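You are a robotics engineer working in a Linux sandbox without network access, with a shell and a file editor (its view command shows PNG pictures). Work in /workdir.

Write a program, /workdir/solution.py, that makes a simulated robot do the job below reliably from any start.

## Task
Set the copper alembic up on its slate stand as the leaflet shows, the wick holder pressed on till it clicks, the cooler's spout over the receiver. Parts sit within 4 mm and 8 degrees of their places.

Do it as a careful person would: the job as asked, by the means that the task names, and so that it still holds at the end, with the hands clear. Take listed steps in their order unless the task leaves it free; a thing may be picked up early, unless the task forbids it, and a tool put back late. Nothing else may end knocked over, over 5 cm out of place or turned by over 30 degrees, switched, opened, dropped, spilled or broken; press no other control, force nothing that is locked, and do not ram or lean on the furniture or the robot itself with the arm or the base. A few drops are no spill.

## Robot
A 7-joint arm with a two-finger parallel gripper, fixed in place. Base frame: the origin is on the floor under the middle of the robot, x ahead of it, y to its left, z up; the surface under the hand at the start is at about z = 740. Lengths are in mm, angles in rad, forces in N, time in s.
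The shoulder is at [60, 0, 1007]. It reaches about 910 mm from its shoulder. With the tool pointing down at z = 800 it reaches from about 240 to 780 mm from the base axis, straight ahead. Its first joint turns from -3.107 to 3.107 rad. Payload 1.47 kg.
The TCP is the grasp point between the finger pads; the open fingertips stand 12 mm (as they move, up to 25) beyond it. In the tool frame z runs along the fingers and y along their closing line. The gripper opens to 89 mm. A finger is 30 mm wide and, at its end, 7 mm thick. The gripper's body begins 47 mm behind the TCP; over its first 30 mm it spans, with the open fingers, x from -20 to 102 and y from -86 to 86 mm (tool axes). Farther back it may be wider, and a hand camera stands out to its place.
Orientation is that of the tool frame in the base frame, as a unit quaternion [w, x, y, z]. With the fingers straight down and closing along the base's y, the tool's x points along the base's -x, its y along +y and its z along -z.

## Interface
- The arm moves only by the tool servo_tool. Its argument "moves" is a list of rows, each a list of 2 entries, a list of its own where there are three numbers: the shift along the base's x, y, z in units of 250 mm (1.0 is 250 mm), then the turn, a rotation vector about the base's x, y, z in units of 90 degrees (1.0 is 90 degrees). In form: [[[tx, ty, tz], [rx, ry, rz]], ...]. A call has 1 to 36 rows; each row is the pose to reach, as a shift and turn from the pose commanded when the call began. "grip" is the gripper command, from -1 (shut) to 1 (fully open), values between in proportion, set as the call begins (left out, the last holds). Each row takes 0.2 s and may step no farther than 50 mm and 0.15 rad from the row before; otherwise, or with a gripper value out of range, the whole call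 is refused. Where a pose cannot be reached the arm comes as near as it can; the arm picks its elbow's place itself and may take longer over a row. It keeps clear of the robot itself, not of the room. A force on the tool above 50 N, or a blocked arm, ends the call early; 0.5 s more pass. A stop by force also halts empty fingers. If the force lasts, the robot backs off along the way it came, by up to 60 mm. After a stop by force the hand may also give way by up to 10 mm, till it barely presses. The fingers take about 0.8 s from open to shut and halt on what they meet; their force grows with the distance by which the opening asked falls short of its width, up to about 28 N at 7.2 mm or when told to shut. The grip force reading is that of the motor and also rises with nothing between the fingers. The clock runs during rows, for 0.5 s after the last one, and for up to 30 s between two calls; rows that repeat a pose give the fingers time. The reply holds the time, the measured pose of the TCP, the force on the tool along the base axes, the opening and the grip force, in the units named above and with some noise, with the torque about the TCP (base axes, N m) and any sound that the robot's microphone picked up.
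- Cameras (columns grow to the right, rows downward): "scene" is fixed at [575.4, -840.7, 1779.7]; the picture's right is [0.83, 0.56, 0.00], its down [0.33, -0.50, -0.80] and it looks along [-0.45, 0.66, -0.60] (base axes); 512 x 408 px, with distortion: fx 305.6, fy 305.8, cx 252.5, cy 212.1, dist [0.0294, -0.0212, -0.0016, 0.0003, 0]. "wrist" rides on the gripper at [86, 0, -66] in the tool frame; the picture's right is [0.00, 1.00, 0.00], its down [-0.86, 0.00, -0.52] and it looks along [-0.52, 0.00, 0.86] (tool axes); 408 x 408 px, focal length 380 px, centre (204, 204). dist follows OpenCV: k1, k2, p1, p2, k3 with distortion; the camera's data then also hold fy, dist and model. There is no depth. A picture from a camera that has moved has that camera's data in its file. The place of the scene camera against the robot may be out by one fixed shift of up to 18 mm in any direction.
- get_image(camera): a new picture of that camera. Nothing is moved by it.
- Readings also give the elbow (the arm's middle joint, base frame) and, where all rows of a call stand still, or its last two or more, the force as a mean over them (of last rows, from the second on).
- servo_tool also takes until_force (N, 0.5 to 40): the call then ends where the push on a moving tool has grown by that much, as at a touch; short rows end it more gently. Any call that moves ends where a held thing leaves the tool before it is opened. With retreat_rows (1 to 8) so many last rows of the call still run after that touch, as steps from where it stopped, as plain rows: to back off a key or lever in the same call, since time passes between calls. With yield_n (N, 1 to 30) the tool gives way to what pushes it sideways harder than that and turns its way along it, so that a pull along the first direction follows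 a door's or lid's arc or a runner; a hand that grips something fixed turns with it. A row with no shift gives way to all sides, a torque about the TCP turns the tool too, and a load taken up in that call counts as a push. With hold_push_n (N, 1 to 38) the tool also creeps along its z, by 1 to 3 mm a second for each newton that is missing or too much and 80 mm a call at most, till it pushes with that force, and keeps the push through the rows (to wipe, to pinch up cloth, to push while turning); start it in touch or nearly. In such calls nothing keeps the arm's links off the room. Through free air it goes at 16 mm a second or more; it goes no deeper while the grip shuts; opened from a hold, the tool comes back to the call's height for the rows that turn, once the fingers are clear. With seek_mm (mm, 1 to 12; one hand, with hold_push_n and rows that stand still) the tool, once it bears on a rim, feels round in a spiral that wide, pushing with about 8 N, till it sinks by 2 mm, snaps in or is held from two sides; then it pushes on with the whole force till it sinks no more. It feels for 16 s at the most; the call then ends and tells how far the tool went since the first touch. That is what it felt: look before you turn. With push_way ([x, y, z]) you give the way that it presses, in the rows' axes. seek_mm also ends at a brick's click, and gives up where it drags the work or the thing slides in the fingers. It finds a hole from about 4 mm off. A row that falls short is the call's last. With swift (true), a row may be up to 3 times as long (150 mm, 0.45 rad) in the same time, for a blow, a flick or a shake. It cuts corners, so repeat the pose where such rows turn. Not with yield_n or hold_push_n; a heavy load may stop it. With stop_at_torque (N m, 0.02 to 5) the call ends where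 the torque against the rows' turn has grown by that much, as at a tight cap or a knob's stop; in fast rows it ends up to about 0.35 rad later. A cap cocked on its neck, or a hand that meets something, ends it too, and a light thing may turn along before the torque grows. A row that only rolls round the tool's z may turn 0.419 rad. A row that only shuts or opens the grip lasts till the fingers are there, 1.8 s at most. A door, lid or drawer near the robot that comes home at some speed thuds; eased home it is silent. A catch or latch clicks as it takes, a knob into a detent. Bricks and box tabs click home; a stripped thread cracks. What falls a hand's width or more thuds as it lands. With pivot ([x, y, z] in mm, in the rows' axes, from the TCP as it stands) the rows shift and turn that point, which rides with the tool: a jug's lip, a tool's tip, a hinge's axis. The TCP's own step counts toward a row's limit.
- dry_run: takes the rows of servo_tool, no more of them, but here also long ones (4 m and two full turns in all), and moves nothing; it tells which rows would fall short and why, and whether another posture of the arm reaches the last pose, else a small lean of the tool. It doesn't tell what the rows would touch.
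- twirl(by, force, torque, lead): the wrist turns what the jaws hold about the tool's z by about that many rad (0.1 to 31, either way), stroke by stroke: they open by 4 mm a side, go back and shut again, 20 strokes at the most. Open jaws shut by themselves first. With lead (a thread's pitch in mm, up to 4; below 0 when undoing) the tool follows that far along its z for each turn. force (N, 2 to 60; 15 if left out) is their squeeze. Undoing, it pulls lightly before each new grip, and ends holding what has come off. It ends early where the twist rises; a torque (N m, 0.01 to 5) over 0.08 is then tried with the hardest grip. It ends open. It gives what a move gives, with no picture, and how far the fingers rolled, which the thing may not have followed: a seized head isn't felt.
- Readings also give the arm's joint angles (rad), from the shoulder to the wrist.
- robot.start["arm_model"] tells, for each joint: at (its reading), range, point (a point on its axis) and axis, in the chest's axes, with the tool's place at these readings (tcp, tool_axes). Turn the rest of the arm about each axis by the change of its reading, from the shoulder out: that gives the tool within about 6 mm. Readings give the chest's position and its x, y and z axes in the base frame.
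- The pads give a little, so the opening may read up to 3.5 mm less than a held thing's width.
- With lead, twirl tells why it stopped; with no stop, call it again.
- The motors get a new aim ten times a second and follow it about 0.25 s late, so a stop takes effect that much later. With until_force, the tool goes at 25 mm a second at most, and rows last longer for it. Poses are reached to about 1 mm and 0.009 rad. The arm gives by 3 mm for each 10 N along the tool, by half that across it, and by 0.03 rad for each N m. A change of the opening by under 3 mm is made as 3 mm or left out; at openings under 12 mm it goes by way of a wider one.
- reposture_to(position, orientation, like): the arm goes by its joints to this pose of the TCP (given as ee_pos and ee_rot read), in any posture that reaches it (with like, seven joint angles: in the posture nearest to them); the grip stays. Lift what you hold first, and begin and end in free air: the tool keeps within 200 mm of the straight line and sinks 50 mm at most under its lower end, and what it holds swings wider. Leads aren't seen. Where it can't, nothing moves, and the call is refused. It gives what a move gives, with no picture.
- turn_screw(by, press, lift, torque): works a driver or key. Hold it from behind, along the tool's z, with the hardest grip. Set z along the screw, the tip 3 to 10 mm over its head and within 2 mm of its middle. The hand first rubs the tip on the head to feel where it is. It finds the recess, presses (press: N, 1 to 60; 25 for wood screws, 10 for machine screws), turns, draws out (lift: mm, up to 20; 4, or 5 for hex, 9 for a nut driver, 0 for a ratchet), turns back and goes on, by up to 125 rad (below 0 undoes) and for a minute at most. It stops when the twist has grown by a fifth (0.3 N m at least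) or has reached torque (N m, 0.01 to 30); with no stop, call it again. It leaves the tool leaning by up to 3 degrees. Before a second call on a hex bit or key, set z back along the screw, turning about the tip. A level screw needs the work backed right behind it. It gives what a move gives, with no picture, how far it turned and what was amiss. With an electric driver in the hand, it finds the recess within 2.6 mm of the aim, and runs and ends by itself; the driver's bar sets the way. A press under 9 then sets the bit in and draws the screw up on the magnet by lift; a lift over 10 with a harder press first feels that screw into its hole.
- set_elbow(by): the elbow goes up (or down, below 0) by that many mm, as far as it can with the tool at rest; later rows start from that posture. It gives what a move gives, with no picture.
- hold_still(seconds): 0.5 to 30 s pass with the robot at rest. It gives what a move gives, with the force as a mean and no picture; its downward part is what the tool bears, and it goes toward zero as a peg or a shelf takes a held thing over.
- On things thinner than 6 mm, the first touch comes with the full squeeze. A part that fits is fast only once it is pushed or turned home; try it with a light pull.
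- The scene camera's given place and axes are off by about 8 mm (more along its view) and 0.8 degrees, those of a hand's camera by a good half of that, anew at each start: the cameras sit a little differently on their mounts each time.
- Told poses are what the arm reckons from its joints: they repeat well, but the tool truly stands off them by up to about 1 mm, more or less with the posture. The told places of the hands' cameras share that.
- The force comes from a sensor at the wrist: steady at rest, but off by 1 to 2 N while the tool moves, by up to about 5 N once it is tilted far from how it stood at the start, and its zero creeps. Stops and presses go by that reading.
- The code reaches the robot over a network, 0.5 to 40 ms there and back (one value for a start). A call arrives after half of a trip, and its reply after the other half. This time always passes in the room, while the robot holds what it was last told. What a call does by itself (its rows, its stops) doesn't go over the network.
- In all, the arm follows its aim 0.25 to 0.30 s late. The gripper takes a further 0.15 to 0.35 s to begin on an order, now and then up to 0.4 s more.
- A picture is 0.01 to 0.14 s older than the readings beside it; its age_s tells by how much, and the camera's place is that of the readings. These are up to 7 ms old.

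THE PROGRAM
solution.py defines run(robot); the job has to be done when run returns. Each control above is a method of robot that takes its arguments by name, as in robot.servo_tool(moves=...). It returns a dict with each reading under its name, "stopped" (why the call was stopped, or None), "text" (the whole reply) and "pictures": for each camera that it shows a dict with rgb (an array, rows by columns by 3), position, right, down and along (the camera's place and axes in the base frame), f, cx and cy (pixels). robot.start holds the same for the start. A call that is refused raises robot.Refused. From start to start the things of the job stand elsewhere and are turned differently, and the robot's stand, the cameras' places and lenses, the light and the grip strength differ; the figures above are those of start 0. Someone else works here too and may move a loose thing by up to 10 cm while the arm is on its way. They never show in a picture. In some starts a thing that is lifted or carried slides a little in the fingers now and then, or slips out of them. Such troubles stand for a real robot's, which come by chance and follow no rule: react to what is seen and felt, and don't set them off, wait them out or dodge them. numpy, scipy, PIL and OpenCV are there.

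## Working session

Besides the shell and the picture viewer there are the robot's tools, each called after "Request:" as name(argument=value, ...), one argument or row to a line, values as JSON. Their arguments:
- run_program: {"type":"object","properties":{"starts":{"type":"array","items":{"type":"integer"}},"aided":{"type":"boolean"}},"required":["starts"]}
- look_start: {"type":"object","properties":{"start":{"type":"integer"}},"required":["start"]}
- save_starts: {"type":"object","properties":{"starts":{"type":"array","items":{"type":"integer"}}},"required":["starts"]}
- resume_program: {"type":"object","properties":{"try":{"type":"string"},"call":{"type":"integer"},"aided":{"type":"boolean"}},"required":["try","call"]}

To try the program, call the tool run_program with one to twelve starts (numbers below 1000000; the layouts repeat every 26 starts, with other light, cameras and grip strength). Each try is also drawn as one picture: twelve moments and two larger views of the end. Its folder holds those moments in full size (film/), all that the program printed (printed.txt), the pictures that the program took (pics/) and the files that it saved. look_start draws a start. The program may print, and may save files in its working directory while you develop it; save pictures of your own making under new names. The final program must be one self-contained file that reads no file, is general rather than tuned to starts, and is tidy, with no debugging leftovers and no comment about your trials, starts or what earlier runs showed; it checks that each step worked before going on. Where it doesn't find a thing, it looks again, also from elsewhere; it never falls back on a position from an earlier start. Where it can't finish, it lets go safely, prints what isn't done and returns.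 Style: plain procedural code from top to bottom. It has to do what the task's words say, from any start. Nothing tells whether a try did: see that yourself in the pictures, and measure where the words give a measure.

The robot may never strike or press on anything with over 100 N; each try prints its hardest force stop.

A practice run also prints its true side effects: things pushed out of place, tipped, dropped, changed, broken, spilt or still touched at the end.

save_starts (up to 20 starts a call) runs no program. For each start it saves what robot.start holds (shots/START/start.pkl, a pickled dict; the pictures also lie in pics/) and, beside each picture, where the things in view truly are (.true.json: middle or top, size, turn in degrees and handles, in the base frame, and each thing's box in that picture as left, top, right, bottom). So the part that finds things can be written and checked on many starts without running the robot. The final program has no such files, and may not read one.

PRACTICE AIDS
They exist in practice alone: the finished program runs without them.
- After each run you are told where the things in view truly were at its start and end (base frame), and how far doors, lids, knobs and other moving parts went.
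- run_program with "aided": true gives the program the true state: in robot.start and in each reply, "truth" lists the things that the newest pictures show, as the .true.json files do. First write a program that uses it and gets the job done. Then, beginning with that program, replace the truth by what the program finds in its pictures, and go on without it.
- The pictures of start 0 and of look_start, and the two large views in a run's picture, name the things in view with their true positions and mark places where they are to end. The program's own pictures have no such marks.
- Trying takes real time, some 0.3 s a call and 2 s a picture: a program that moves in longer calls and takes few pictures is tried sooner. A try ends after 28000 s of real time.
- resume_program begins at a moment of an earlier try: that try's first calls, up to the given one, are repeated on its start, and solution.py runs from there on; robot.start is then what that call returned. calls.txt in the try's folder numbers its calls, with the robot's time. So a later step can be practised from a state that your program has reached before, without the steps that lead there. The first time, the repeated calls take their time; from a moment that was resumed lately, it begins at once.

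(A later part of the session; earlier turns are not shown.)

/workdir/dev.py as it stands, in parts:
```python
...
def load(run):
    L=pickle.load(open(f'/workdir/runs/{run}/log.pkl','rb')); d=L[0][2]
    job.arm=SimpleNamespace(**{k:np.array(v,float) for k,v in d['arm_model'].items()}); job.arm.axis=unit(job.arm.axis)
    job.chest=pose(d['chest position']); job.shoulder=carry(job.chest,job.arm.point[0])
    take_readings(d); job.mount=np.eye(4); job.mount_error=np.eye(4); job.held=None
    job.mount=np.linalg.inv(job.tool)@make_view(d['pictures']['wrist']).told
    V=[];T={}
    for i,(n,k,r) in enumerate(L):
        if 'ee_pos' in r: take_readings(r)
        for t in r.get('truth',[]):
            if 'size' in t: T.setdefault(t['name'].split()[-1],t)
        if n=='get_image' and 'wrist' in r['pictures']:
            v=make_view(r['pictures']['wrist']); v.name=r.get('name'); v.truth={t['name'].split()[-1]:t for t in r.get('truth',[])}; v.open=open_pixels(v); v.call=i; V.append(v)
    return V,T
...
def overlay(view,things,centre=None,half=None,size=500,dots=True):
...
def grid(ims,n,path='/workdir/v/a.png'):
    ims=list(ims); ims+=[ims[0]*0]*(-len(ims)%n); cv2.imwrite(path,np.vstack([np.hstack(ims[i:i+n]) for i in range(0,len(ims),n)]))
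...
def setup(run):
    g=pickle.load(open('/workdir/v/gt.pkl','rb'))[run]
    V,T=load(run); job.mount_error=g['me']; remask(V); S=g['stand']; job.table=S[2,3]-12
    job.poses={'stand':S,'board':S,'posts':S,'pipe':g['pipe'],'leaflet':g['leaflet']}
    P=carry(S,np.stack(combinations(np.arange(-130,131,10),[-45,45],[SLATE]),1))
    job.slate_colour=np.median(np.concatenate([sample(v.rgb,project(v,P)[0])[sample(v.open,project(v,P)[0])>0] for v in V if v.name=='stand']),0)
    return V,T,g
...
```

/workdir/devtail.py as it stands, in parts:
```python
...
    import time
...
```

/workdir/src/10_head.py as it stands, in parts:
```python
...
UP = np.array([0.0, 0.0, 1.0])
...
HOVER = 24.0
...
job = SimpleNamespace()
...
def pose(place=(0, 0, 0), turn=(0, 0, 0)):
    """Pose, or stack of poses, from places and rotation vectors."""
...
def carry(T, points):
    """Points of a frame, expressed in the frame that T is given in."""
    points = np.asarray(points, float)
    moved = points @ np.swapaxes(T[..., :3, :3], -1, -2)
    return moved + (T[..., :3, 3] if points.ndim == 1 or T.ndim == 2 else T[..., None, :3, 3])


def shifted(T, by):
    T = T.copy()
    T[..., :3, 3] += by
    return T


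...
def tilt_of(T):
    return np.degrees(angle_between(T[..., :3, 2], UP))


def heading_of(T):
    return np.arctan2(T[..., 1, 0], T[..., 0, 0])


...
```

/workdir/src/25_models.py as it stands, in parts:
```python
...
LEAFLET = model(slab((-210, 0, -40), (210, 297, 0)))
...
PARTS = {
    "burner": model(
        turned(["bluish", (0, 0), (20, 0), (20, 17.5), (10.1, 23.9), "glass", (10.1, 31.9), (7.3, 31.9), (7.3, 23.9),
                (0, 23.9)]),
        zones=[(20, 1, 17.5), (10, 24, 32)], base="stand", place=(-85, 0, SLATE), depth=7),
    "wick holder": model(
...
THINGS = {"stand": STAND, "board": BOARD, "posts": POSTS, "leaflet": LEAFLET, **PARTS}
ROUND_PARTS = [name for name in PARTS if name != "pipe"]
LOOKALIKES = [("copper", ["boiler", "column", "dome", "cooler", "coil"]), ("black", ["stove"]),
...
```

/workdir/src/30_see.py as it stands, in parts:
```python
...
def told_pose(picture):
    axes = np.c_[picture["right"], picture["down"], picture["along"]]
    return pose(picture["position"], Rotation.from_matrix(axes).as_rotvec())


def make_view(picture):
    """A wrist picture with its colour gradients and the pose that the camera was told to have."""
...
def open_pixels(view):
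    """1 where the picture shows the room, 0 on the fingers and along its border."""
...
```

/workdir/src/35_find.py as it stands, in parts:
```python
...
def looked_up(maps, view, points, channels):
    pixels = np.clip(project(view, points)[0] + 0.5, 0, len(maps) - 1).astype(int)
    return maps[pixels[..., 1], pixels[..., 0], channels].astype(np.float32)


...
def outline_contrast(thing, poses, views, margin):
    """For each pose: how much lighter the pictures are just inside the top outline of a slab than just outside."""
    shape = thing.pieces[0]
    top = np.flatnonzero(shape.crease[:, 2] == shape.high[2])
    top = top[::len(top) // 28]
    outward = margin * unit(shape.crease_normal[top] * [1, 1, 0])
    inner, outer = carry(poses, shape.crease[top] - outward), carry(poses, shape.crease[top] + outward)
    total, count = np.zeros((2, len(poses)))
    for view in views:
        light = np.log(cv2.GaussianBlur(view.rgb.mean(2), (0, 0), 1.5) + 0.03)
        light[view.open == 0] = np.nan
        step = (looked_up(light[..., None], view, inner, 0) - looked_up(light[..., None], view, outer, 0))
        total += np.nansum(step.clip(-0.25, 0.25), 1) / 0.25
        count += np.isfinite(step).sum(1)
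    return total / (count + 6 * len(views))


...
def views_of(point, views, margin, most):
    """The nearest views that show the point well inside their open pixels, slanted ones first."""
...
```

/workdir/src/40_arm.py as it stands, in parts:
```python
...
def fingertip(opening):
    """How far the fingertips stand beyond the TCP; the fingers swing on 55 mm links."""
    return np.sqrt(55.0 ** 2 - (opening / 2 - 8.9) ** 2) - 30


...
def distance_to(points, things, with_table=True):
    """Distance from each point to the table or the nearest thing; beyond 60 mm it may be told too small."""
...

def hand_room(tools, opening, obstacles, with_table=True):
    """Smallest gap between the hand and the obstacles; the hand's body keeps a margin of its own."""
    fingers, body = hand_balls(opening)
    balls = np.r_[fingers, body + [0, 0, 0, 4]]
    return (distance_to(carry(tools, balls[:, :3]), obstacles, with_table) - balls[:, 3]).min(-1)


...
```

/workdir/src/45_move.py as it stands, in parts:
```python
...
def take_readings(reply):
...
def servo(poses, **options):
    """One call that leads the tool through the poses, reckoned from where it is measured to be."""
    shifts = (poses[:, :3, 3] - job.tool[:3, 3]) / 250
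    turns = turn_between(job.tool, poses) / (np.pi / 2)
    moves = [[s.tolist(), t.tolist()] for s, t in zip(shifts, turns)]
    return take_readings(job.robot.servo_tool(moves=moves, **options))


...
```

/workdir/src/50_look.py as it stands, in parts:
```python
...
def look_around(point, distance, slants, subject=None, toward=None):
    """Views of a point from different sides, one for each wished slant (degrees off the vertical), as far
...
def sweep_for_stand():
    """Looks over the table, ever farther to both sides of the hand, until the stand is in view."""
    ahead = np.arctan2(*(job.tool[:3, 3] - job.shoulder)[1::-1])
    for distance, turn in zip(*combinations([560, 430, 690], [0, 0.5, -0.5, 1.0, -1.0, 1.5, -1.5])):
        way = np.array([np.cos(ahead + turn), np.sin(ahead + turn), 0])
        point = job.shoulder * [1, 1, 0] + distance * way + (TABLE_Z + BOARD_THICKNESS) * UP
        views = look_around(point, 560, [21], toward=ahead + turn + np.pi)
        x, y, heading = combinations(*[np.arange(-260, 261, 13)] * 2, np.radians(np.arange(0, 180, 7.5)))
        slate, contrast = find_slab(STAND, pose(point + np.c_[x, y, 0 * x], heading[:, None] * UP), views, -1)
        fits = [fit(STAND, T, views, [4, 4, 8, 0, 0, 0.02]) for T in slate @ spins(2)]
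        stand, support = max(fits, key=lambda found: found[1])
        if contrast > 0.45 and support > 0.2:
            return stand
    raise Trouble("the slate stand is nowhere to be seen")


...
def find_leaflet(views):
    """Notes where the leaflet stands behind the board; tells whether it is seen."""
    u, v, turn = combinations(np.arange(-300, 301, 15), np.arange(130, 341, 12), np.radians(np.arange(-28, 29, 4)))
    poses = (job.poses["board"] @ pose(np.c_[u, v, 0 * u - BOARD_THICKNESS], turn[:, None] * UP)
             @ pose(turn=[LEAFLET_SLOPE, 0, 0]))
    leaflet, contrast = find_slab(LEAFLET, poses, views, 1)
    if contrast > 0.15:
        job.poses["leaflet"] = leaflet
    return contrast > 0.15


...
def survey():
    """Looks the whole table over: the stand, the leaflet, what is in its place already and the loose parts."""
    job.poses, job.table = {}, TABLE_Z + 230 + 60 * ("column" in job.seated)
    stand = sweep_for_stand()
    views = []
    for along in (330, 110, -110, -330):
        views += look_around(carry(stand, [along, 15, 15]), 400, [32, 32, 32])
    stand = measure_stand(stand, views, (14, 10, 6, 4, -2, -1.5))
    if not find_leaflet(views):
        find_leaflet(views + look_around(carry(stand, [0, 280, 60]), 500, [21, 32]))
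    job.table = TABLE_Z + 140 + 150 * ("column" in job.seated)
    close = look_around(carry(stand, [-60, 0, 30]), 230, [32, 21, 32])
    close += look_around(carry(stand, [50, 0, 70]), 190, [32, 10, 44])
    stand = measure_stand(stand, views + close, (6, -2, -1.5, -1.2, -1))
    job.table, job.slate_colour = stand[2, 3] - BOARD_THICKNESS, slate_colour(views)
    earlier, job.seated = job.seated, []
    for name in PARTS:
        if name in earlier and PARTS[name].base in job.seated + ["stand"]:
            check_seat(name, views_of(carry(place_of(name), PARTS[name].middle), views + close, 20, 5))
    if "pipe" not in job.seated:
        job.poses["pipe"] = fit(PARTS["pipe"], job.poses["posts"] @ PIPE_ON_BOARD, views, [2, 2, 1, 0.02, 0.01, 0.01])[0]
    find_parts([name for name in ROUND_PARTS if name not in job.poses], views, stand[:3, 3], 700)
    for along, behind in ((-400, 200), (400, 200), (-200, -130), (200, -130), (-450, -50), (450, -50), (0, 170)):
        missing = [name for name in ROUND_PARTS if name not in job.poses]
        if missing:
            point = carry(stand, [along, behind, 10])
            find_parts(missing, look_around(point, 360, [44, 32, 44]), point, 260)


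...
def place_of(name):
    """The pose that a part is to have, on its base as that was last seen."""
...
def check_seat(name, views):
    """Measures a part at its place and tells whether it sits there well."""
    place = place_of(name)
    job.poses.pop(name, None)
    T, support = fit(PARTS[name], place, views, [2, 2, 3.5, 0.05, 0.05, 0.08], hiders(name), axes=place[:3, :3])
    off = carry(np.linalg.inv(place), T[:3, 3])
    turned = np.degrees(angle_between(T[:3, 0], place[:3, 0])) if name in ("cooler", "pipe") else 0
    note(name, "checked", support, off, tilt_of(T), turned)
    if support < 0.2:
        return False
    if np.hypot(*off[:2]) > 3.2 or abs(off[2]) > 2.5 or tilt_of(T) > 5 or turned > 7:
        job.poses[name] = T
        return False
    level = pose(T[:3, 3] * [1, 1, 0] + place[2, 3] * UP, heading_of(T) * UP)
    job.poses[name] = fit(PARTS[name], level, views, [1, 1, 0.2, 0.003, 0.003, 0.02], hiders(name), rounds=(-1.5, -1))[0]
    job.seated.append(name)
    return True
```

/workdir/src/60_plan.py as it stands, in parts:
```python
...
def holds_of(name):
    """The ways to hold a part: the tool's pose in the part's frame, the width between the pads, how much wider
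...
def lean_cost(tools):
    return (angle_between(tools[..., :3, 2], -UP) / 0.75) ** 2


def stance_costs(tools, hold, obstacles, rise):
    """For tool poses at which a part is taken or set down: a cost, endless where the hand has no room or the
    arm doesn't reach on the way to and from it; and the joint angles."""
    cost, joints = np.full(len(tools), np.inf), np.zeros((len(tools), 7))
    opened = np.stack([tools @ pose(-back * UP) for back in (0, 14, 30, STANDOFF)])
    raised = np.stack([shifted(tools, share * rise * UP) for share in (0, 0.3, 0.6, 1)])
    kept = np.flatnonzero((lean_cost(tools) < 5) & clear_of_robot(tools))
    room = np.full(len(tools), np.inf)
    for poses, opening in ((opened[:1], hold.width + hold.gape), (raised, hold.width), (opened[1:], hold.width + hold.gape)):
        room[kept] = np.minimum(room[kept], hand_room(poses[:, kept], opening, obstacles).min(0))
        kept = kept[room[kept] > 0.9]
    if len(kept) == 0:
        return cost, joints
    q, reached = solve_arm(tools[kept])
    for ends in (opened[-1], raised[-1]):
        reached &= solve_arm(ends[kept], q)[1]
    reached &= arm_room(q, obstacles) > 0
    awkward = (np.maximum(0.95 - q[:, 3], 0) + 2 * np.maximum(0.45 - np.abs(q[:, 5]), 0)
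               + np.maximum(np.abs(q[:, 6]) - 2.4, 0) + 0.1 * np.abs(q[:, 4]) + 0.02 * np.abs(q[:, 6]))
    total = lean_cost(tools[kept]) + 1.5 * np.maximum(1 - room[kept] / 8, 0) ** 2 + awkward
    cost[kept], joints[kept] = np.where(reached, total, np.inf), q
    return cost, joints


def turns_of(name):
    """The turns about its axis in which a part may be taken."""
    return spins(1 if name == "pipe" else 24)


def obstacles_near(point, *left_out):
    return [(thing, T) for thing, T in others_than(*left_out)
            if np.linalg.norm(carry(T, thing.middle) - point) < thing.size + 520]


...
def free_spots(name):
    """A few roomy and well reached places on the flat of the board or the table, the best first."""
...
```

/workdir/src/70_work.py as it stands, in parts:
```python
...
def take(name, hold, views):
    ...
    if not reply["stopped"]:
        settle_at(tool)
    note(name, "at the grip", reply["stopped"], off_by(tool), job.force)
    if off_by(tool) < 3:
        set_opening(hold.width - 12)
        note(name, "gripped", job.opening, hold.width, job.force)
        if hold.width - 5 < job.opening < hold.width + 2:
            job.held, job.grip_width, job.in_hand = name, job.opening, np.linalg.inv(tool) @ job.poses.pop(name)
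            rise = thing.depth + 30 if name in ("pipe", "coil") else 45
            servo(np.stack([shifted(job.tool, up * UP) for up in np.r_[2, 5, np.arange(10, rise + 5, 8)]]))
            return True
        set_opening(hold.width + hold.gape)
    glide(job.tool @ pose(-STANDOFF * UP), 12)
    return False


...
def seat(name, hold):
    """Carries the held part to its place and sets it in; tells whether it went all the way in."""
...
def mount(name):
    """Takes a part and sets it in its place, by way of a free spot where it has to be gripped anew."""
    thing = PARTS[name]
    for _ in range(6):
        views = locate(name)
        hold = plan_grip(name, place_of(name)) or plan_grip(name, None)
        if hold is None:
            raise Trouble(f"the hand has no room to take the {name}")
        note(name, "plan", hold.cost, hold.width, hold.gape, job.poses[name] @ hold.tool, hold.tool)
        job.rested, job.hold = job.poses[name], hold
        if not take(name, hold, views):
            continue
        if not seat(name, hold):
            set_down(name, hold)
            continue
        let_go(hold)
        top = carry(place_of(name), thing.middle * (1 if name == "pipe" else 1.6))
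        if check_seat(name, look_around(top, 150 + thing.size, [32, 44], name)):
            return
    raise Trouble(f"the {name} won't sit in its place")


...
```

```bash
        self._r = robot; self.start = robot.start; self.Refused = robot.Refused; self.log = [('start', {}, robot.start)]
    def __getattr__(self, name):
        f = getattr(self._r, name)
        def call(**kw):
            try: r = f(**kw)
            except self._r.Refused as e:
                self.log.append((name, kw, {'refused': str(e), 'text': 'REFUSED ' + str(e)})); note('REFUSED', name, str(e)[:150]); raise
            import copy
            state = {k: copy.deepcopy(getattr(job, k, None)) for k in ('poses', 'held', 'in_hand', 'mount_error', 'table', 'seated', 'slate_colour', 'grip_width')}
            self.log.append((name, kw, {**r, 'state': state, 'pictures': {k: v for k, v in r.get('pictures', {}).items() if name == 'get_image'}}))
            if r.get('stopped') and 'until_force' not in kw: note('STOPPED', name, r['stopped'])
            extra = [l for l in r['text'].split('\n') if l.split(':')[0] not in ('clock', 'ee_pos', 'ee_rot', 'wrist_force', 'moment', 'opening', 'grasp_force', 'joint angles', 'elbow', 'chest position', 'chest axes', 'taken')]
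            if extra and name != 'get_image' and (not r.get('stopped') or any(w in r['text'] for w in ('thud', 'click', 'crack'))): note('TEXT', ' | '.join(extra)[:300])
            return r
        return call
_notes = []
def _fmt(a):
    if isinstance(a, np.ndarray) and a.shape == (4, 4): return '<%s t%.1f>' % (_fmt(a[:3, 3]), tilt_of(a))
    if isinstance(a, (np.ndarray, list, tuple)): return '[' + ' '.join(_fmt(x) for x in a) + ']'
    if isinstance(a, (float, np.floating)): return '%.2f' % a if abs(a) < 5 else '%.1f' % a
    return str(a)[:160].replace('\n', '|')
def note(*a):
    import time
    if len(a) > 1 and a[1] == 'in hand':
        tool, start, T = a[3:]
        a = a[:3] + ((T[:3, 3] - start[:3, 3]) @ tool[:3, :3], np.degrees(turn_between(start, T) @ tool[:3, :3]))
    _notes.append('%d %ds ' % (len(job.robot.log) - 1, time.process_time()) + ' '.join(_fmt(x) for x in a))
    open('notes.txt', 'a').write(_notes[-1] + '\n')
_run = run
def run(robot):
    import pickle
    L = _Log(robot)
    try: _run(L)
    finally: pickle.dump(L.log, open('log.pkl', 'wb'))
E
cat > build.sh <<'E'
#!/bin/bash
cd /workdir; python3 - <<'P'
import glob
s='\n\n\n'.join(open(f).read().strip('\n') for f in sorted(glob.glob('src/*.py')))+'\n'
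open('solution.py','w').write(s+open('devtail.py').read())
P
python3 -m pyflakes solution.py 2>/dev/null; python3 -c "import ast;ast.parse(open('/workdir/solution.py').read())"; wc -l solution.py
E
chmod +x build.sh; ./build.sh
cat >> dev.py <<'E'
def note(*a): print(*[np.round(x,2) if isinstance(x,(np.ndarray,float,np.floating)) else x for x in a if not(isinstance(x,np.ndarray) and x.shape==(4,4))])
E
cat > t1.py <<'E'
exec(open('/workdir/dev.py').read())
GT=pickle.load(open('v/gt.pkl','rb'))
for run in GT:
    if run.split('start')[1] not in sys.argv[1:]: continue
    V,T,g=setup(run); S=g['stand']; me=job.mount_error; job.mount_error=np.eye(4)
    print(run)
    for v in V[:3]:
        t=time.time(); c=camera_of(v); point=c[:3,3]+c[:3,2]*(752-c[2,3])/c[2,2]
        x, y, heading = combinations(*[np.arange(-260, 261, 13)] * 2, np.radians(np.arange(0, 180, 7.5)))
        slate, contrast = find_slab(STAND, pose(point + np.c_[x, y, 0 * x], heading[:, None] * UP), [v], -1)
        fits = [fit(STAND, T, [v], [4, 4, 8, 0, 0, 0.02]) for T in slate @ spins(2)]
        X=max(fits,key=lambda f:f[1])[0]
        print('  stand',round(contrast,2),np.round([f[1] for f in fits],2),(X-S)[:3,3],np.degrees(turn_between(S,X))[2].round(1),round(time.time()-t,1))
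    job.mount_error=me; W=[v for v in V if v.name=='survey']; t=time.time()
    _f=find_slab
    def find_slab(*a):
        r=_f(*a); print('  contrast',round(r[1],2),end=''); return r
    find_leaflet(W); find_slab=_f; X=job.poses['leaflet']; print('  leaflet',(np.linalg.inv(g['leaflet'])@X)[:3,3],np.degrees(turn_between(X,g['leaflet']))[2].round(1),round(time.time()-t,1))
    for n in PARTS: job.poses[n]=g[n]
    for n in PARTS:
        t=time.time(); P=place_of(n); h=plan_grip(n,P); d='direct'
        if h is None: h=plan_grip(n,None); d='REGRASP'
        if h is None: print('  ',n,'NO GRIP')
        elif h.cost>1.3 or d!='direct': print('  %12s tilt %3d'%(n,tilt_of(g[n])),d,'cost %.1f'%h.cost,'w',h.width,h.gape,'pick lean %d'%(180-tilt_of(g[n]@h.tool)),'slant %d'%(180-tilt_of(h.tool)),'%.1fs'%(time.time()-t))
        job.poses[n]=P
E
export OMP_NUM_THREADS=1 OPENBLAS_NUM_THREADS=1; python3 t1.py 6 21 24 7 > v/o1.txt 2>&1 & python3 t1.py 18 2 13 > v/o2.txt 2>&1; wait; cat v/o1.txt v/o2.txt
```

```text
1679 solution.py
Traceback (most recent call last):
  File "/workdir/t1.py", line 5, in <module>
    V,T,g=setup(run); S=g['stand']; me=job.mount_error; job.mount_error=np.eye(4)
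          ~~~~~^^^^^
  File "<string>", line 120, in setup
  File "<string>", line 8, in load
  File "all", line 998, in take_readings
AttributeError: 'types.SimpleNamespace' object has no attribute 'held'
Traceback (most recent call last):
  File "/workdir/t1.py", line 5, in <module>
    V,T,g=setup(run); S=g['stand']; me=job.mount_error; job.mount_error=np.eye(4)
          ~~~~~^^^^^
  File "<string>", line 120, in setup
  File "<string>", line 8, in load
  File "all", line 998, in take_readings
AttributeError: 'types.SimpleNamespace' object has no attribute 'held'
```

```bash
cd /workdir; python3 - <<'E'
s=open('dev.py').read()
s=s.replace("    take_readings(d); job.mount=np.eye(4); job.mount_error=np.eye(4); job.held=None\n    job.mount=np.linalg.inv(job.tool)@make_view(d['pictures']['wrist']).told","    job.held=None; job.seated=[]; take_readings(d); job.mount_error=np.eye(4)\n    job.mount=np.linalg.inv(job.tool)@told_pose(d['pictures']['wrist'])")
s=s.replace("v=make_view(r['pictures']['wrist']); v.name","job.mount_error=r.get('state',{}).get('mount_error',np.eye(4)); v=make_view(r['pictures']['wrist']); v.state=r.get('state'); v.name")
s=s.replace("v.open=open_pixels(v); v.call=i","v.call=i")
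s=s.replace("pickle.load(open(f'/workdir/runs/{run}/log.pkl','rb')); d=","job.log=pickle.load(open(f'/workdir/runs/{run}/log.pkl','rb')); d=")
open('dev.py','w').write(s)
E
export OMP_NUM_THREADS=1 OPENBLAS_NUM_THREADS=1; python3 t1.py 6 21 24 7 > v/o1.txt 2>&1 & python3 t1.py 18 2 13 > v/o2.txt 2>&1; wait; cat v/o1.txt v/o2.txt
```

```text
009_start6
  stand 0.67 [0.19 0.41] [-5.01  2.28  5.82] 0.8 0.3
  stand 0.74 [0.24 0.41] [-4.4   0.64  7.48] 0.5 0.2
  stand 0.66 [0.24 0.41] [-7.46 -2.5   9.92] -2.2 0.2
  contrast 0.4  leaflet [ 3.04 -1.08 -2.8 ] -0.6 0.4
   wick holder tilt   0 direct cost 2.2 w 22 17 pick lean 0 slant 0 11.4s
   herb insert tilt  89 REGRASP cost 0.1 w 38 17 pick lean 0 slant 89 24.6s
          coil tilt  90 direct cost 5.7 w 16 17 pick lean 18 slant 78 11.7s
010_start21
  stand 0.74 [0.23 0.4 ] [ 4.35  2.37 -6.87] 0.8 0.2
  stand 0.74 [0.19 0.4 ] [ 2.05  5.72 -5.78] 0.2 0.2
  stand 0.43 [0.18 0.12] [-65.01  55.37  -2.06] 170.0 0.2
  contrast 0.13  leaflet [-0.  0.  0.] 0.0 0.4
   wick holder tilt  86 REGRASP cost 1.1 w 22 17 pick lean 3 slant 89 3.9s
   herb insert tilt   0 direct cost 2.1 w 13.0 17 pick lean 0 slant 0 15.8s
010_start24
  stand 0.7 [0.2  0.44] [-2.62  2.59 -2.8 ] 0.2 0.2
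  stand 0.74 [0.24 0.42] [-4.02  1.94 -3.44] 0.1 0.2
  stand 0.58 [0.25 0.39] [-15.21  -7.06   7.29] -6.1 0.2
  contrast 0.31  leaflet [ 2.87  1.03 -3.28] 0.3 0.4
        burner tilt  34 direct cost 1.9 w 20 17 pick lean 23 slant 11 5.5s
   wick holder tilt   0 direct cost 2.2 w 22 17 pick lean 0 slant 0 12.1s
        boiler tilt 105 direct cost 5.4 w 46 17 pick lean 40 slant 67 3.6s
   herb insert tilt  31 REGRASP cost 0.6 w 13.0 17 pick lean 2 slant 33 31.6s
          coil tilt  91 direct cost 7.0 w 16 17 pick lean 15 slant 89 15.2s
010_start7
  stand 0.73 [0.22 0.41] [ 1.42 -0.49 -1.22] 0.1 0.2
  stand 0.78 [0.2  0.41] [1.84 0.05 0.3 ] -0.1 0.2
  stand 0.46 [0.13 0.12] [-448.8    54.      1.67] -176.3 0.2
  contrast 0.2  leaflet [180.38 -28.99  58.4 ] -5.0 0.4
        burner tilt  31 direct cost 2.0 w 20 17 pick lean 20 slant 11 8.4s
   wick holder tilt   0 direct cost 2.2 w 22 17 pick lean 0 slant 0 11.8s
        column tilt  59 direct cost 2.8 w 46 17 pick lean 14 slant 45 10.7s
   herb insert tilt   0 direct cost 2.0 w 13.0 17 pick lean 0 slant 0 14.3s
          dome tilt 117 REGRASP cost 0.7 w 56 17 pick lean 6 slant 123 7.8s
          coil tilt  90 direct cost 8.1 w 16 17 pick lean 30 slant 89 13.3s
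010_start18
  stand 0.57 [0.19 0.4 ] [-9.75 -1.44  9.57] 0.4 0.3
  stand 0.7 [0.23 0.4 ] [-6.92 -8.52 14.16] 0.1 0.2
  stand 0.71 [0.18 0.42] [ -1.49 -10.08  11.96] 0.2 0.2
  contrast 0.18  leaflet [161.44 -18.49  31.99] -1.9 0.4
        burner tilt  35 direct cost 2.1 w 20 17 pick lean 24 slant 11 7.5s
   wick holder tilt   0 direct cost 2.3 w 22 17 pick lean 0 slant 0 10.2s
        column tilt  93 direct cost 4.4 w 46 17 pick lean 40 slant 56 7.2s
   herb insert tilt   0 direct cost 2.0 w 13.0 17 pick lean 0 slant 0 18.0s
010_start2
  stand 0.58 [0.2  0.41] [ 0.66 -1.15  7.65] -0.1 0.2
  stand 0.73 [0.24 0.42] [ 2.03 -2.36 10.66] -0.1 0.2
  stand 0.68 [0.16 0.43] [ 3.12 -1.18 10.22] -0.2 0.2
  contrast 0.18  leaflet [-173.67  -57.3   111.1 ] -5.6 0.4
   wick holder tilt   0 direct cost 2.2 w 22 17 pick lean 0 slant 0 12.6s
   herb insert NO GRIP
      receiver tilt  91 REGRASP cost 0.2 w 36 17 pick lean 10 slant 101 9.8s
010_start13
  stand 0.66 [0.21 0.44] [-0.36 -4.9   1.03] -0.2 0.2
  stand 0.78 [0.21 0.43] [ 1.4  -4.67  0.35] -0.3 0.2
  stand 0.65 [0.25 0.42] [-2.84 -7.77  5.61] -3.4 0.2
  contrast 0.17  leaflet [-49.5  -35.9   67.88] 3.0 0.4
        burner tilt  31 direct cost 2.1 w 20 17 pick lean 9 slant 22 9.2s
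   wick holder tilt   0 direct cost 2.3 w 22 17 pick lean 0 slant 0 10.4s
   herb insert tilt   0 direct cost 2.0 w 13.0 17 pick lean 0 slant 0 13.9s
          dome tilt 119 REGRASP cost 4.8 w 56 17 pick lean 40 slant 112 10.7s
```

```bash
cd /workdir; export OMP_NUM_THREADS=1 OPENBLAS_NUM_THREADS=1; cat > t2.py <<'E'
exec(open('/workdir/dev.py').read())
GT=pickle.load(open('v/gt.pkl','rb'))
ims=[]
for run in list(GT)[:6]:
    V,T,g=setup(run); S=g['stand']
    W=views_of(carry(g['leaflet'],[0,30,0]),[v for v in V if v.name in('sweep','survey')],10,3)
    ims+=[overlay(v,[(LEAFLET,g['leaflet'])],size=300) for v in W]+[np.zeros((300,300,3),'u1')]*(3-len(W))
grid(ims,6)
E
python3 t2.py
```

```text
(no output)
```

View /workdir/v/a.png

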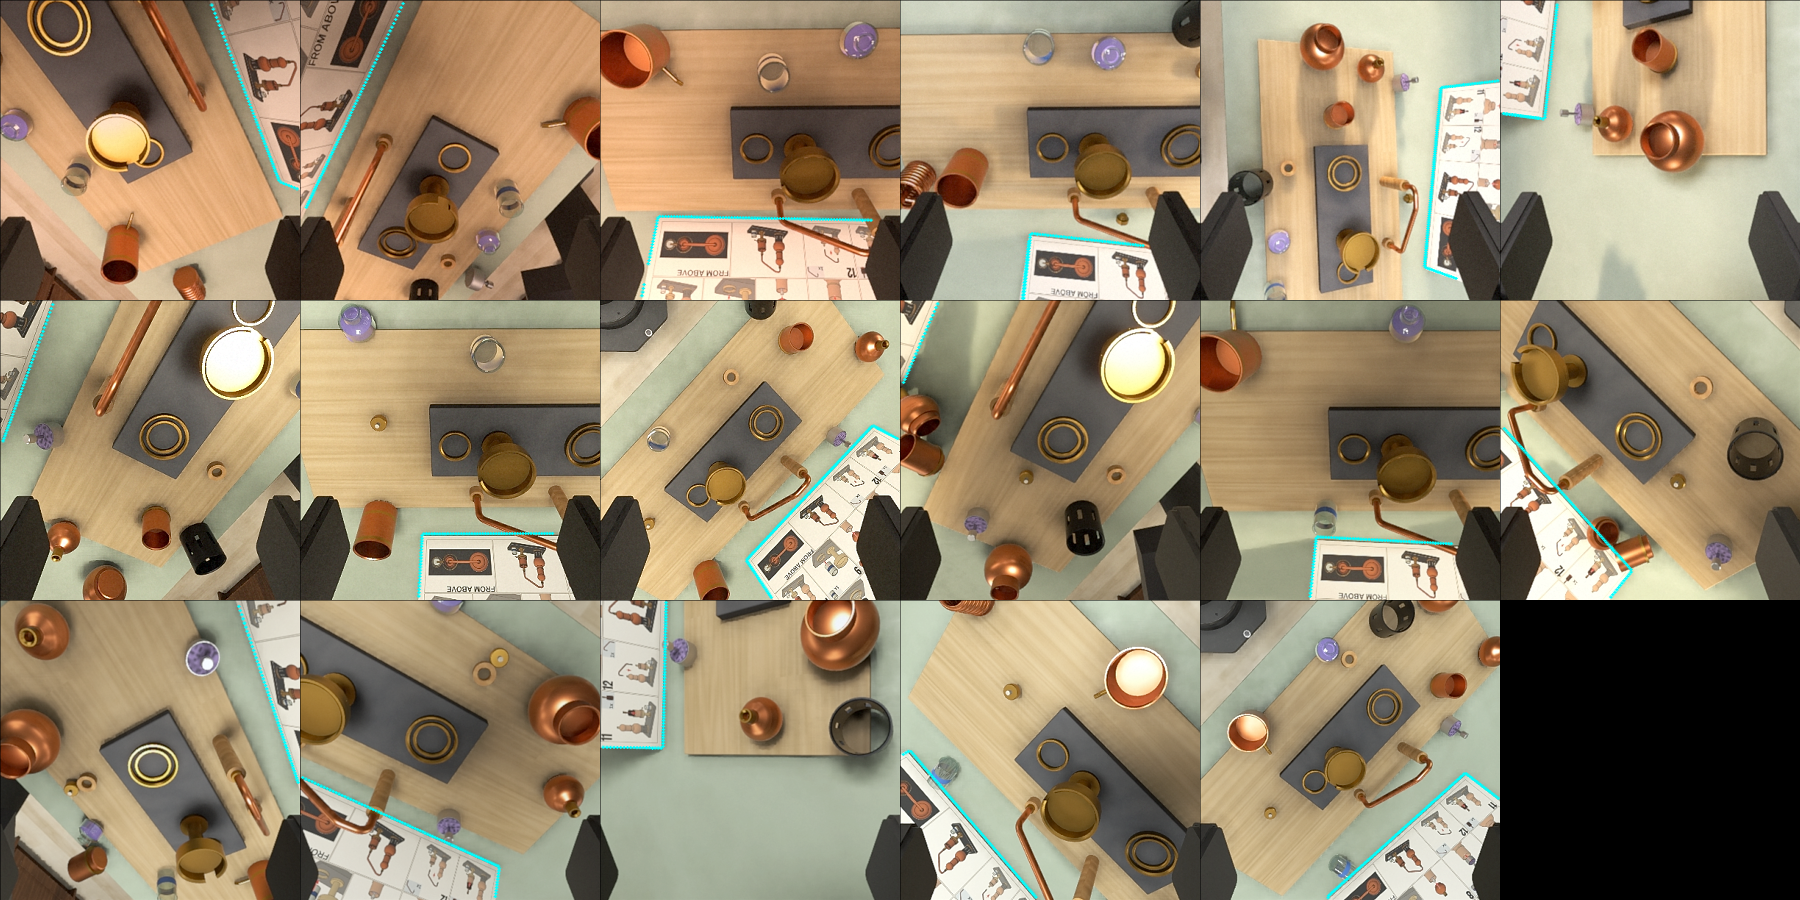

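```bash
cd /workdir; cat > ed.py <<'E'
def sub(p,a,b):
    p='/workdir/src/'+p; s=open(p).read(); assert s.count(a)>=1,(p,a); open(p,'w').write(s.replace(a,b))
def redo(p,name,new):
    import re
    p='/workdir/src/'+p; s=open(p).read()
    m=re.search(r'^(@functools.cache\n)?def '+name+r'\(.*?(?=^\S|\Z)'.replace('.*?','[^\n]*\n.*?'),s,re.S|re.M); assert m,(p,name)
    open(p,'w').write((s[:m.start()]+(new.strip('\n')+'\n\n\n' if new.strip() else '')+s[m.end():]).rstrip('\n')+'\n')
E
python3 - <<'E'
from ed import *
sub('35_find.py','''    top = np.flatnonzero(shape.crease[:, 2] == shape.high[2])
''','''    top = np.flatnonzero((shape.crease[:, 2] == shape.high[2]) & (shape.crease[:, 1] < 150))
''')
sub('35_find.py','''        light = np.log(cv2.GaussianBlur(view.rgb.mean(2), (0, 0), 1.5) + 0.03)
''','''        light = np.log(cv2.GaussianBlur(view.rgb, (0, 0), 1) + 0.03) @ np.array([1, -1, 1], np.float32)
        light = cv2.morphologyEx(light, cv2.MORPH_CLOSE, np.ones((5, 5), np.uint8))
''')
sub('35_find.py','step = (looked_up(light[..., None], view, inner, 0) - looked_up(light[..., None], view, outer, 0))','step = looked_up(light[..., None], view, inner, 0) - looked_up(light[..., None], view, outer, 0)')
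sub('35_find.py','(count + 6 * len(views))','(count + 6 * np.sqrt(len(views)))')
sub('35_find.py','how much lighter the pictures','how much paler the pictures')
sub('50_look.py','contrast > 0.45 and support > 0.2','contrast > 0.4 and support > 0.29')
sub('50_look.py','contrast > 0.15','contrast > 0.4')
sub('50_look.py','''    if not find_leaflet(views):
        find_leaflet(views + look_around(carry(stand, [0, 280, 60]), 500, [21, 32]))
''','''    for along in (0, -150, 150):
        views += look_around(carry(stand, [along, 200, 30]), 560, [32], toward=heading_of(stand) - np.pi / 2)
        if find_leaflet(views):
            break
''')
sub('40_arm.py','''def hand_room(tools, opening, obstacles, with_table=True):
    """Smallest gap between the hand and the obstacles; the hand's body keeps a margin of its own."""
''','''def hand_room(tools, opening, obstacles, with_table=True, roughly=False):
    """Smallest gap between the hand and the obstacles; the hand's body keeps a margin of its own.
    Roughly, only the fingers' edges and the bulkiest balls count."""
''')
sub('40_arm.py','''    return (distance_to(carry(tools, balls''','''    if roughly:
        balls = balls[((balls[:, 3] == 0) & (balls[:, 2] > fingertip(opening) - 1)) | (balls[:, 3] > 25)]
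    return (distance_to(carry(tools, balls''')
redo('60_plan.py','plan_grip','''
def plan_grip(name, place, steepest=180):
    """The cheapest way to take a part from where it is so that it can be set at the place, if one is given,
    with the hand at most so many degrees off the part's axis. Returns the hold, turned as it is to be taken,
    with the joint angles and the whole cost; or None."""
    thing, T, turns = PARTS[name], job.poses[name], turns_of(name)
    if name not in KEYED:
        T = T @ pose(turn=np.arctan2(T[2, 1], T[2, 0]) * UP)
    here = obstacles_near(T[:3, 3], name)
    there = [] if place is None else obstacles_near(place[:3, 3], name)
    ranked = []
    for width, gape in {(hold.width, hold.gape) for hold in holds_of(name)}:
        holds = [h for h in holds_of(name) if (h.width, h.gape) == (width, gape) and 180 - tilt_of(h.tool) <= steepest]
        tools = np.reshape([hold.tool for hold in holds], (-1, 1, 4, 4))
        least = least_costs(T @ turns @ tools, width + gape, here)
        if place is not None:
            least += 1.3 * least_costs(place @ turns[::3] @ tools, width, there)
        ranked += [(bound + hold.cost, hold) for bound, hold in zip(least, holds)]
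    best, tried = None, []
    for least, hold in sorted(ranked, key=lambda pair: pair[0]):
        if least > (best.cost - 0.2 if best else 12):
            break
        tried.append((hold.width, hold.gape, *hold.tool[:3, 0].round(2)))
        if tried.count(tried[-1]) > 3:
            continue
        tools = T @ turns @ hold.tool
        cost, q = stance_costs(tools, hold, here, 45)
        cost += hold.cost + 2 * np.abs(tools[:, 2, 1])
        if place is not None and np.isfinite(cost).any():
            setting = 1.3 * stance_costs(place @ turns @ hold.tool, hold, there, thing.depth + HOVER)[0]
            cost += setting if name in KEYED else setting.min()
        i = cost.argmin()
        if cost[i] < (best.cost if best else np.inf):
            best = SimpleNamespace(tool=np.linalg.inv(job.poses[name]) @ tools[i], width=hold.width, gape=hold.gape,
                                   q=q[i], cost=cost[i])
    return best


def choose_grip(name):
    """A hold for the part, and whether it serves to set it in its place. Where the hand would have to lean
    far there, the part is rather stood up on a free spot first."""
    hold = plan_grip(name, place_of(name), 50)
    if hold:
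        return hold, True
    for spot in free_spots(name)[:2] if tilt_of(job.poses[name]) > 5 else ():
        hold = plan_grip(name, pose(spot))
        if hold:
            return hold, False
    hold = plan_grip(name, place_of(name), 92)
    return (hold, True) if hold else (plan_grip(name, None), False)
''')
sub('60_plan.py','''def stance_costs(''','''def tight_cost(room):
    return np.where(room > 0.9, 1.2 * np.maximum(1 - room / 8, 0) ** 2, np.inf)


def least_costs(tools, opening, obstacles):
    """For each row of tool poses, about the least that one of them can cost."""
    cost = lean_cost(tools)
    cost[cost > 5] = np.inf
    kept = np.isfinite(cost)
    cost[kept] += tight_cost(hand_room(tools[kept], opening, obstacles, roughly=True))
    return cost.min(1)


def stance_costs(''')
sub('60_plan.py','1.5 * np.maximum(1 - room[kept] / 8, 0) ** 2','tight_cost(room[kept])')
sub('25_models.py','ROUND_PARTS =','KEYED = ("cooler", "pipe")\nROUND_PARTS =')
for f in ('50_look.py','70_work.py'): sub(f,'("cooler", "pipe")','KEYED')
sub('70_work.py','''        hold = plan_grip(name, place_of(name)) or plan_grip(name, None)
''','''        hold, direct = choose_grip(name)
''')
sub('70_work.py','''        if not seat(name, hold):
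''','''        if not (direct and seat(name, hold)):
''')
sub('70_work.py','note(name, "plan", ','note(name, "plan", direct, ')
sub('70_work.py','''            rise = thing.depth + 30 if name in ("pipe", "coil") else 45
            servo(np.stack([shifted(job.tool, up * UP) for up in np.r_[2, 5, np.arange(10, rise + 5, 8)]]))
''','''            servo(np.stack([shifted(job.tool, up * UP) for up in (2, 5, 10, 17, 25, 35, 45)]))
''')
E
python3 - <<'E'
s=open('/workdir/t1.py').read()
a=s.index('    for v in V[:3]'); b=s.index('    job.mount_error=me;')
s=s[:a]+s[b:]
s=s.replace("v.name=='survey'","v.name in('survey','sweep')")
s=s.replace("""h=plan_grip(n,P); d='direct'
        if h is None: h=plan_grip(n,None); d='REGRASP'""","h,d=choose_grip(n)").replace("h.cost>1.3 or d!='direct'","tilt_of(g[n])>5 or not d or time.time()-t>4")
open('/workdir/t1.py','w').write(s)
E
export OMP_NUM_THREADS=1 OPENBLAS_NUM_THREADS=1; python3 t1.py 6 21 24 7 > v/o1.txt 2>&1 & python3 t1.py 18 2 13 > v/o2.txt 2>&1; wait; cat v/o1.txt v/o2.txt
```

```text
009_start6
  contrast 0.82  leaflet [ 1.67 -1.75 -1.5 ] -0.4 0.5
   herb insert tilt  89 False cost 4.7 w 13.0 17 pick lean 36 slant 56 2.2s
          coil tilt  90 False cost 5.6 w 16 17 pick lean 37 slant 67 2.5s
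010_start21
  contrast 0.78  leaflet [ 2.73  1.61 -4.46] 0.5 0.4
   wick holder tilt  86 False cost 1.0 w 22 17 pick lean 3 slant 89 2.2s
         stove tilt  17 True cost 0.3 w 56 17 pick lean 6 slant 11 0.8s
010_start24
  contrast 0.83  leaflet [ 0.4   1.19 -3.59] 0.2 0.4
        burner tilt  34 True cost 1.9 w 20 17 pick lean 23 slant 11 1.2s
         stove tilt  20 True cost 0.4 w 56 17 pick lean 9 slant 11 0.7s
        boiler tilt 105 False cost 5.4 w 46 17 pick lean 40 slant 67 1.3s
   herb insert tilt  31 False cost 1.5 w 13.0 17 pick lean 2 slant 33 2.1s
        cooler tilt  12 True cost 0.6 w 58 17 pick lean 10 slant 22 0.8s
          coil tilt  91 False cost 6.8 w 16 17 pick lean 32 slant 78 2.5s
010_start7
  contrast 0.77  leaflet [ 1.63  1.87 -2.18] -0.2 0.4
        burner tilt  31 True cost 2.0 w 20 17 pick lean 20 slant 11 1.8s
        column tilt  59 False cost 2.5 w 46 17 pick lean 3 slant 56 1.2s
          dome tilt 117 False cost 0.9 w 56 17 pick lean 6 slant 123 2.0s
          coil tilt  90 False cost 7.2 w 16 17 pick lean 15 slant 89 2.4s
010_start18
  contrast 0.81  leaflet [-0.34 -1.2  -1.9 ] 0.0 0.5
        burner tilt  35 True cost 2.1 w 20 17 pick lean 24 slant 11 1.6s
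        column tilt  93 False cost 4.2 w 46 17 pick lean 40 slant 56 1.1s
010_start2
  contrast 0.75  leaflet [ 2.52  1.58 -4.46] -0.5 0.4
   herb insert tilt  35 False cost 2.0 w 13.0 17 pick lean 9 slant 45 4.2s
      receiver tilt  91 False cost 0.2 w 36 17 pick lean 10 slant 101 1.5s
010_start13
  contrast 0.79  leaflet [-2.57  0.71 -3.97] -0.2 0.4
        burner tilt  31 True cost 2.1 w 20 17 pick lean 9 slant 22 2.1s
          dome tilt 119 True cost 9.1 w 56 17 pick lean 41 slant 89 1.5s
```

```bash
cd /workdir; ./build.sh
```

```text
1719 solution.py
```

Request:
run_program(
  starts=[0,9],
  aided=true,
)

```text
start 0: the program ran to its end; ended at 704 s after 521 calls; force stops 0; side effects: none; picture: runs/011_start0/film.png
truly, at the start (base frame, mm): glass spirit burner middle [271.0, 270.0, 768.0], turned -122.0 degrees; slotted iron stove middle [150.0, 402.0, 784.0], turned -57.0 degrees; round copper boiler middle [202.0, 621.0, 793.0], turned -102.0 degrees; copper herb column middle [334.0, 222.0, 781.0], turned 41.0 degrees; packed herb insert middle [248.0, 472.0, 778.0], turned -10.0 degrees; copper onion dome middle [338.0, 542.0, 785.0], turned -136.0 degrees; blue banded receiver middle [406.0, 160.0, 777.0], turned -46.0 degrees; spouted copper cooler middle [607.0, 259.0, 789.0], turned 160.0 degrees; copper cooling coil middle [606.0, 106.0, 804.0], turned 87.0 degrees; swan neck pipe middle [474.0, 410.0, 817.0], turned -45.0 degrees; brass wick holder middle [537.0, 176.0, 763.0], turned 96.0 degrees; slate alembic stand middle [403.0, 347.0, 801.0], turned -45.0 degrees; alembic parts board middle [396.0, 340.0, 789.0], turned -45.0 degrees
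truly, at the end (base frame, mm): glass spirit burner middle [344.0, 406.0, 786.0], turned -121.0 degrees; slotted iron stove middle [150.0, 402.0, 784.0], turned -57.0 degrees; round copper boiler middle [202.0, 621.0, 793.0], turned -102.0 degrees; copper herb column middle [334.0, 222.0, 781.0], turned 41.0 degrees; packed herb insert middle [248.0, 472.0, 778.0], turned -10.0 degrees; copper onion dome middle [338.0, 542.0, 785.0], turned -136.0 degrees; blue banded receiver middle [406.0, 160.0, 777.0], turned -46.0 degrees; spouted copper cooler middle [607.0, 259.0, 789.0], turned 160.0 degrees; copper cooling coil middle [606.0, 106.0, 804.0], turned 87.0 degrees; swan neck pipe middle [474.0, 410.0, 817.0], turned -45.0 degrees; brass wick holder middle [1.0, 594.0, 752.0], turned 173.0 degrees; purple t-shirt middle [-83.0, 924.0, 766.0], its own corners (two of the hem, then the upper outer ends) [[-106.0, 869.0, 746.0], [-121.0, 920.0, 742.0], [-53.0, 907.0, 741.0], [-187.0, 1026.0, 747.0]], the middle of its top edge [-82.0, 979.0, 742.0], 20% lying open
Trouble: the wick holder won't sit in its place.
Trouble: the wick holder won't sit in its place.
Not in place: wick holder, stove, boiler, column, herb insert, dome, receiver, cooler, coil, pipe.

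start 9: the program ran to its end; ended at 1370 s after 1243 calls; force stops 0; side effects: none; picture: runs/011_start9/film.png
truly, at the start (base frame, mm): glass spirit burner middle [439.0, 243.0, 768.0], turned 75.0 degrees; slotted iron stove middle [333.0, 373.0, 784.0], turned 110.0 degrees; round copper boiler middle [398.0, 552.0, 793.0], turned -71.0 degrees; copper herb column middle [541.0, 203.0, 781.0], turned 83.0 degrees; packed herb insert middle [579.0, 490.0, 778.0], turned -155.0 degrees; copper onion dome middle [254.0, 428.0, 785.0], turned -58.0 degrees; blue banded receiver middle [672.0, 85.0, 777.0], turned -145.0 degrees; spouted copper cooler middle [816.0, 209.0, 789.0], turned -110.0 degrees; copper cooling coil middle [767.0, 87.0, 804.0], turned -135.0 degrees; swan neck pipe middle [650.0, 375.0, 817.0], turned -45.0 degrees; brass wick holder middle [427.0, 439.0, 763.0], turned -180.0 degrees; slate alembic stand middle [580.0, 311.0, 801.0], turned -45.0 degrees; alembic parts board middle [573.0, 304.0, 789.0], turned -45.0 degrees
truly, at the end (base frame, mm): glass spirit burner middle [519.0, 371.0, 786.0], turned 76.0 degrees; slotted iron stove middle [174.0, 581.0, 772.0], turned -151.0 degrees; round copper boiler middle [398.0, 553.0, 793.0], turned -71.0 degrees; copper herb column middle [541.0, 203.0, 781.0], turned 83.0 degrees; packed herb insert middle [579.0, 490.0, 778.0], turned -155.0 degrees; copper onion dome middle [254.0, 428.0, 785.0], turned -58.0 degrees; blue banded receiver middle [672.0, 85.0, 777.0], turned -145.0 degrees; spouted copper cooler middle [817.0, 210.0, 789.0], turned -110.0 degrees; copper cooling coil middle [767.0, 87.0, 804.0], turned -135.0 degrees; swan neck pipe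 middle [650.0, 375.0, 817.0], turned -45.0 degrees; brass wick holder middle [519.0, 371.0, 807.0], turned 160.0 degrees; purple t-shirt middle [93.0, 889.0, 766.0], its own corners (two of the hem, then the upper outer ends) [[71.0, 834.0, 746.0], [56.0, 885.0, 742.0], [124.0, 872.0, 741.0], [-11.0, 991.0, 747.0]], the middle of its top edge [95.0, 944.0, 742.0], 20% lying open
Trouble: the stove won't sit in its place.
Trouble: the stove won't sit in its place.
Not in place: stove, boiler, column, herb insert, dome, receiver, cooler, coil, pipe.
```

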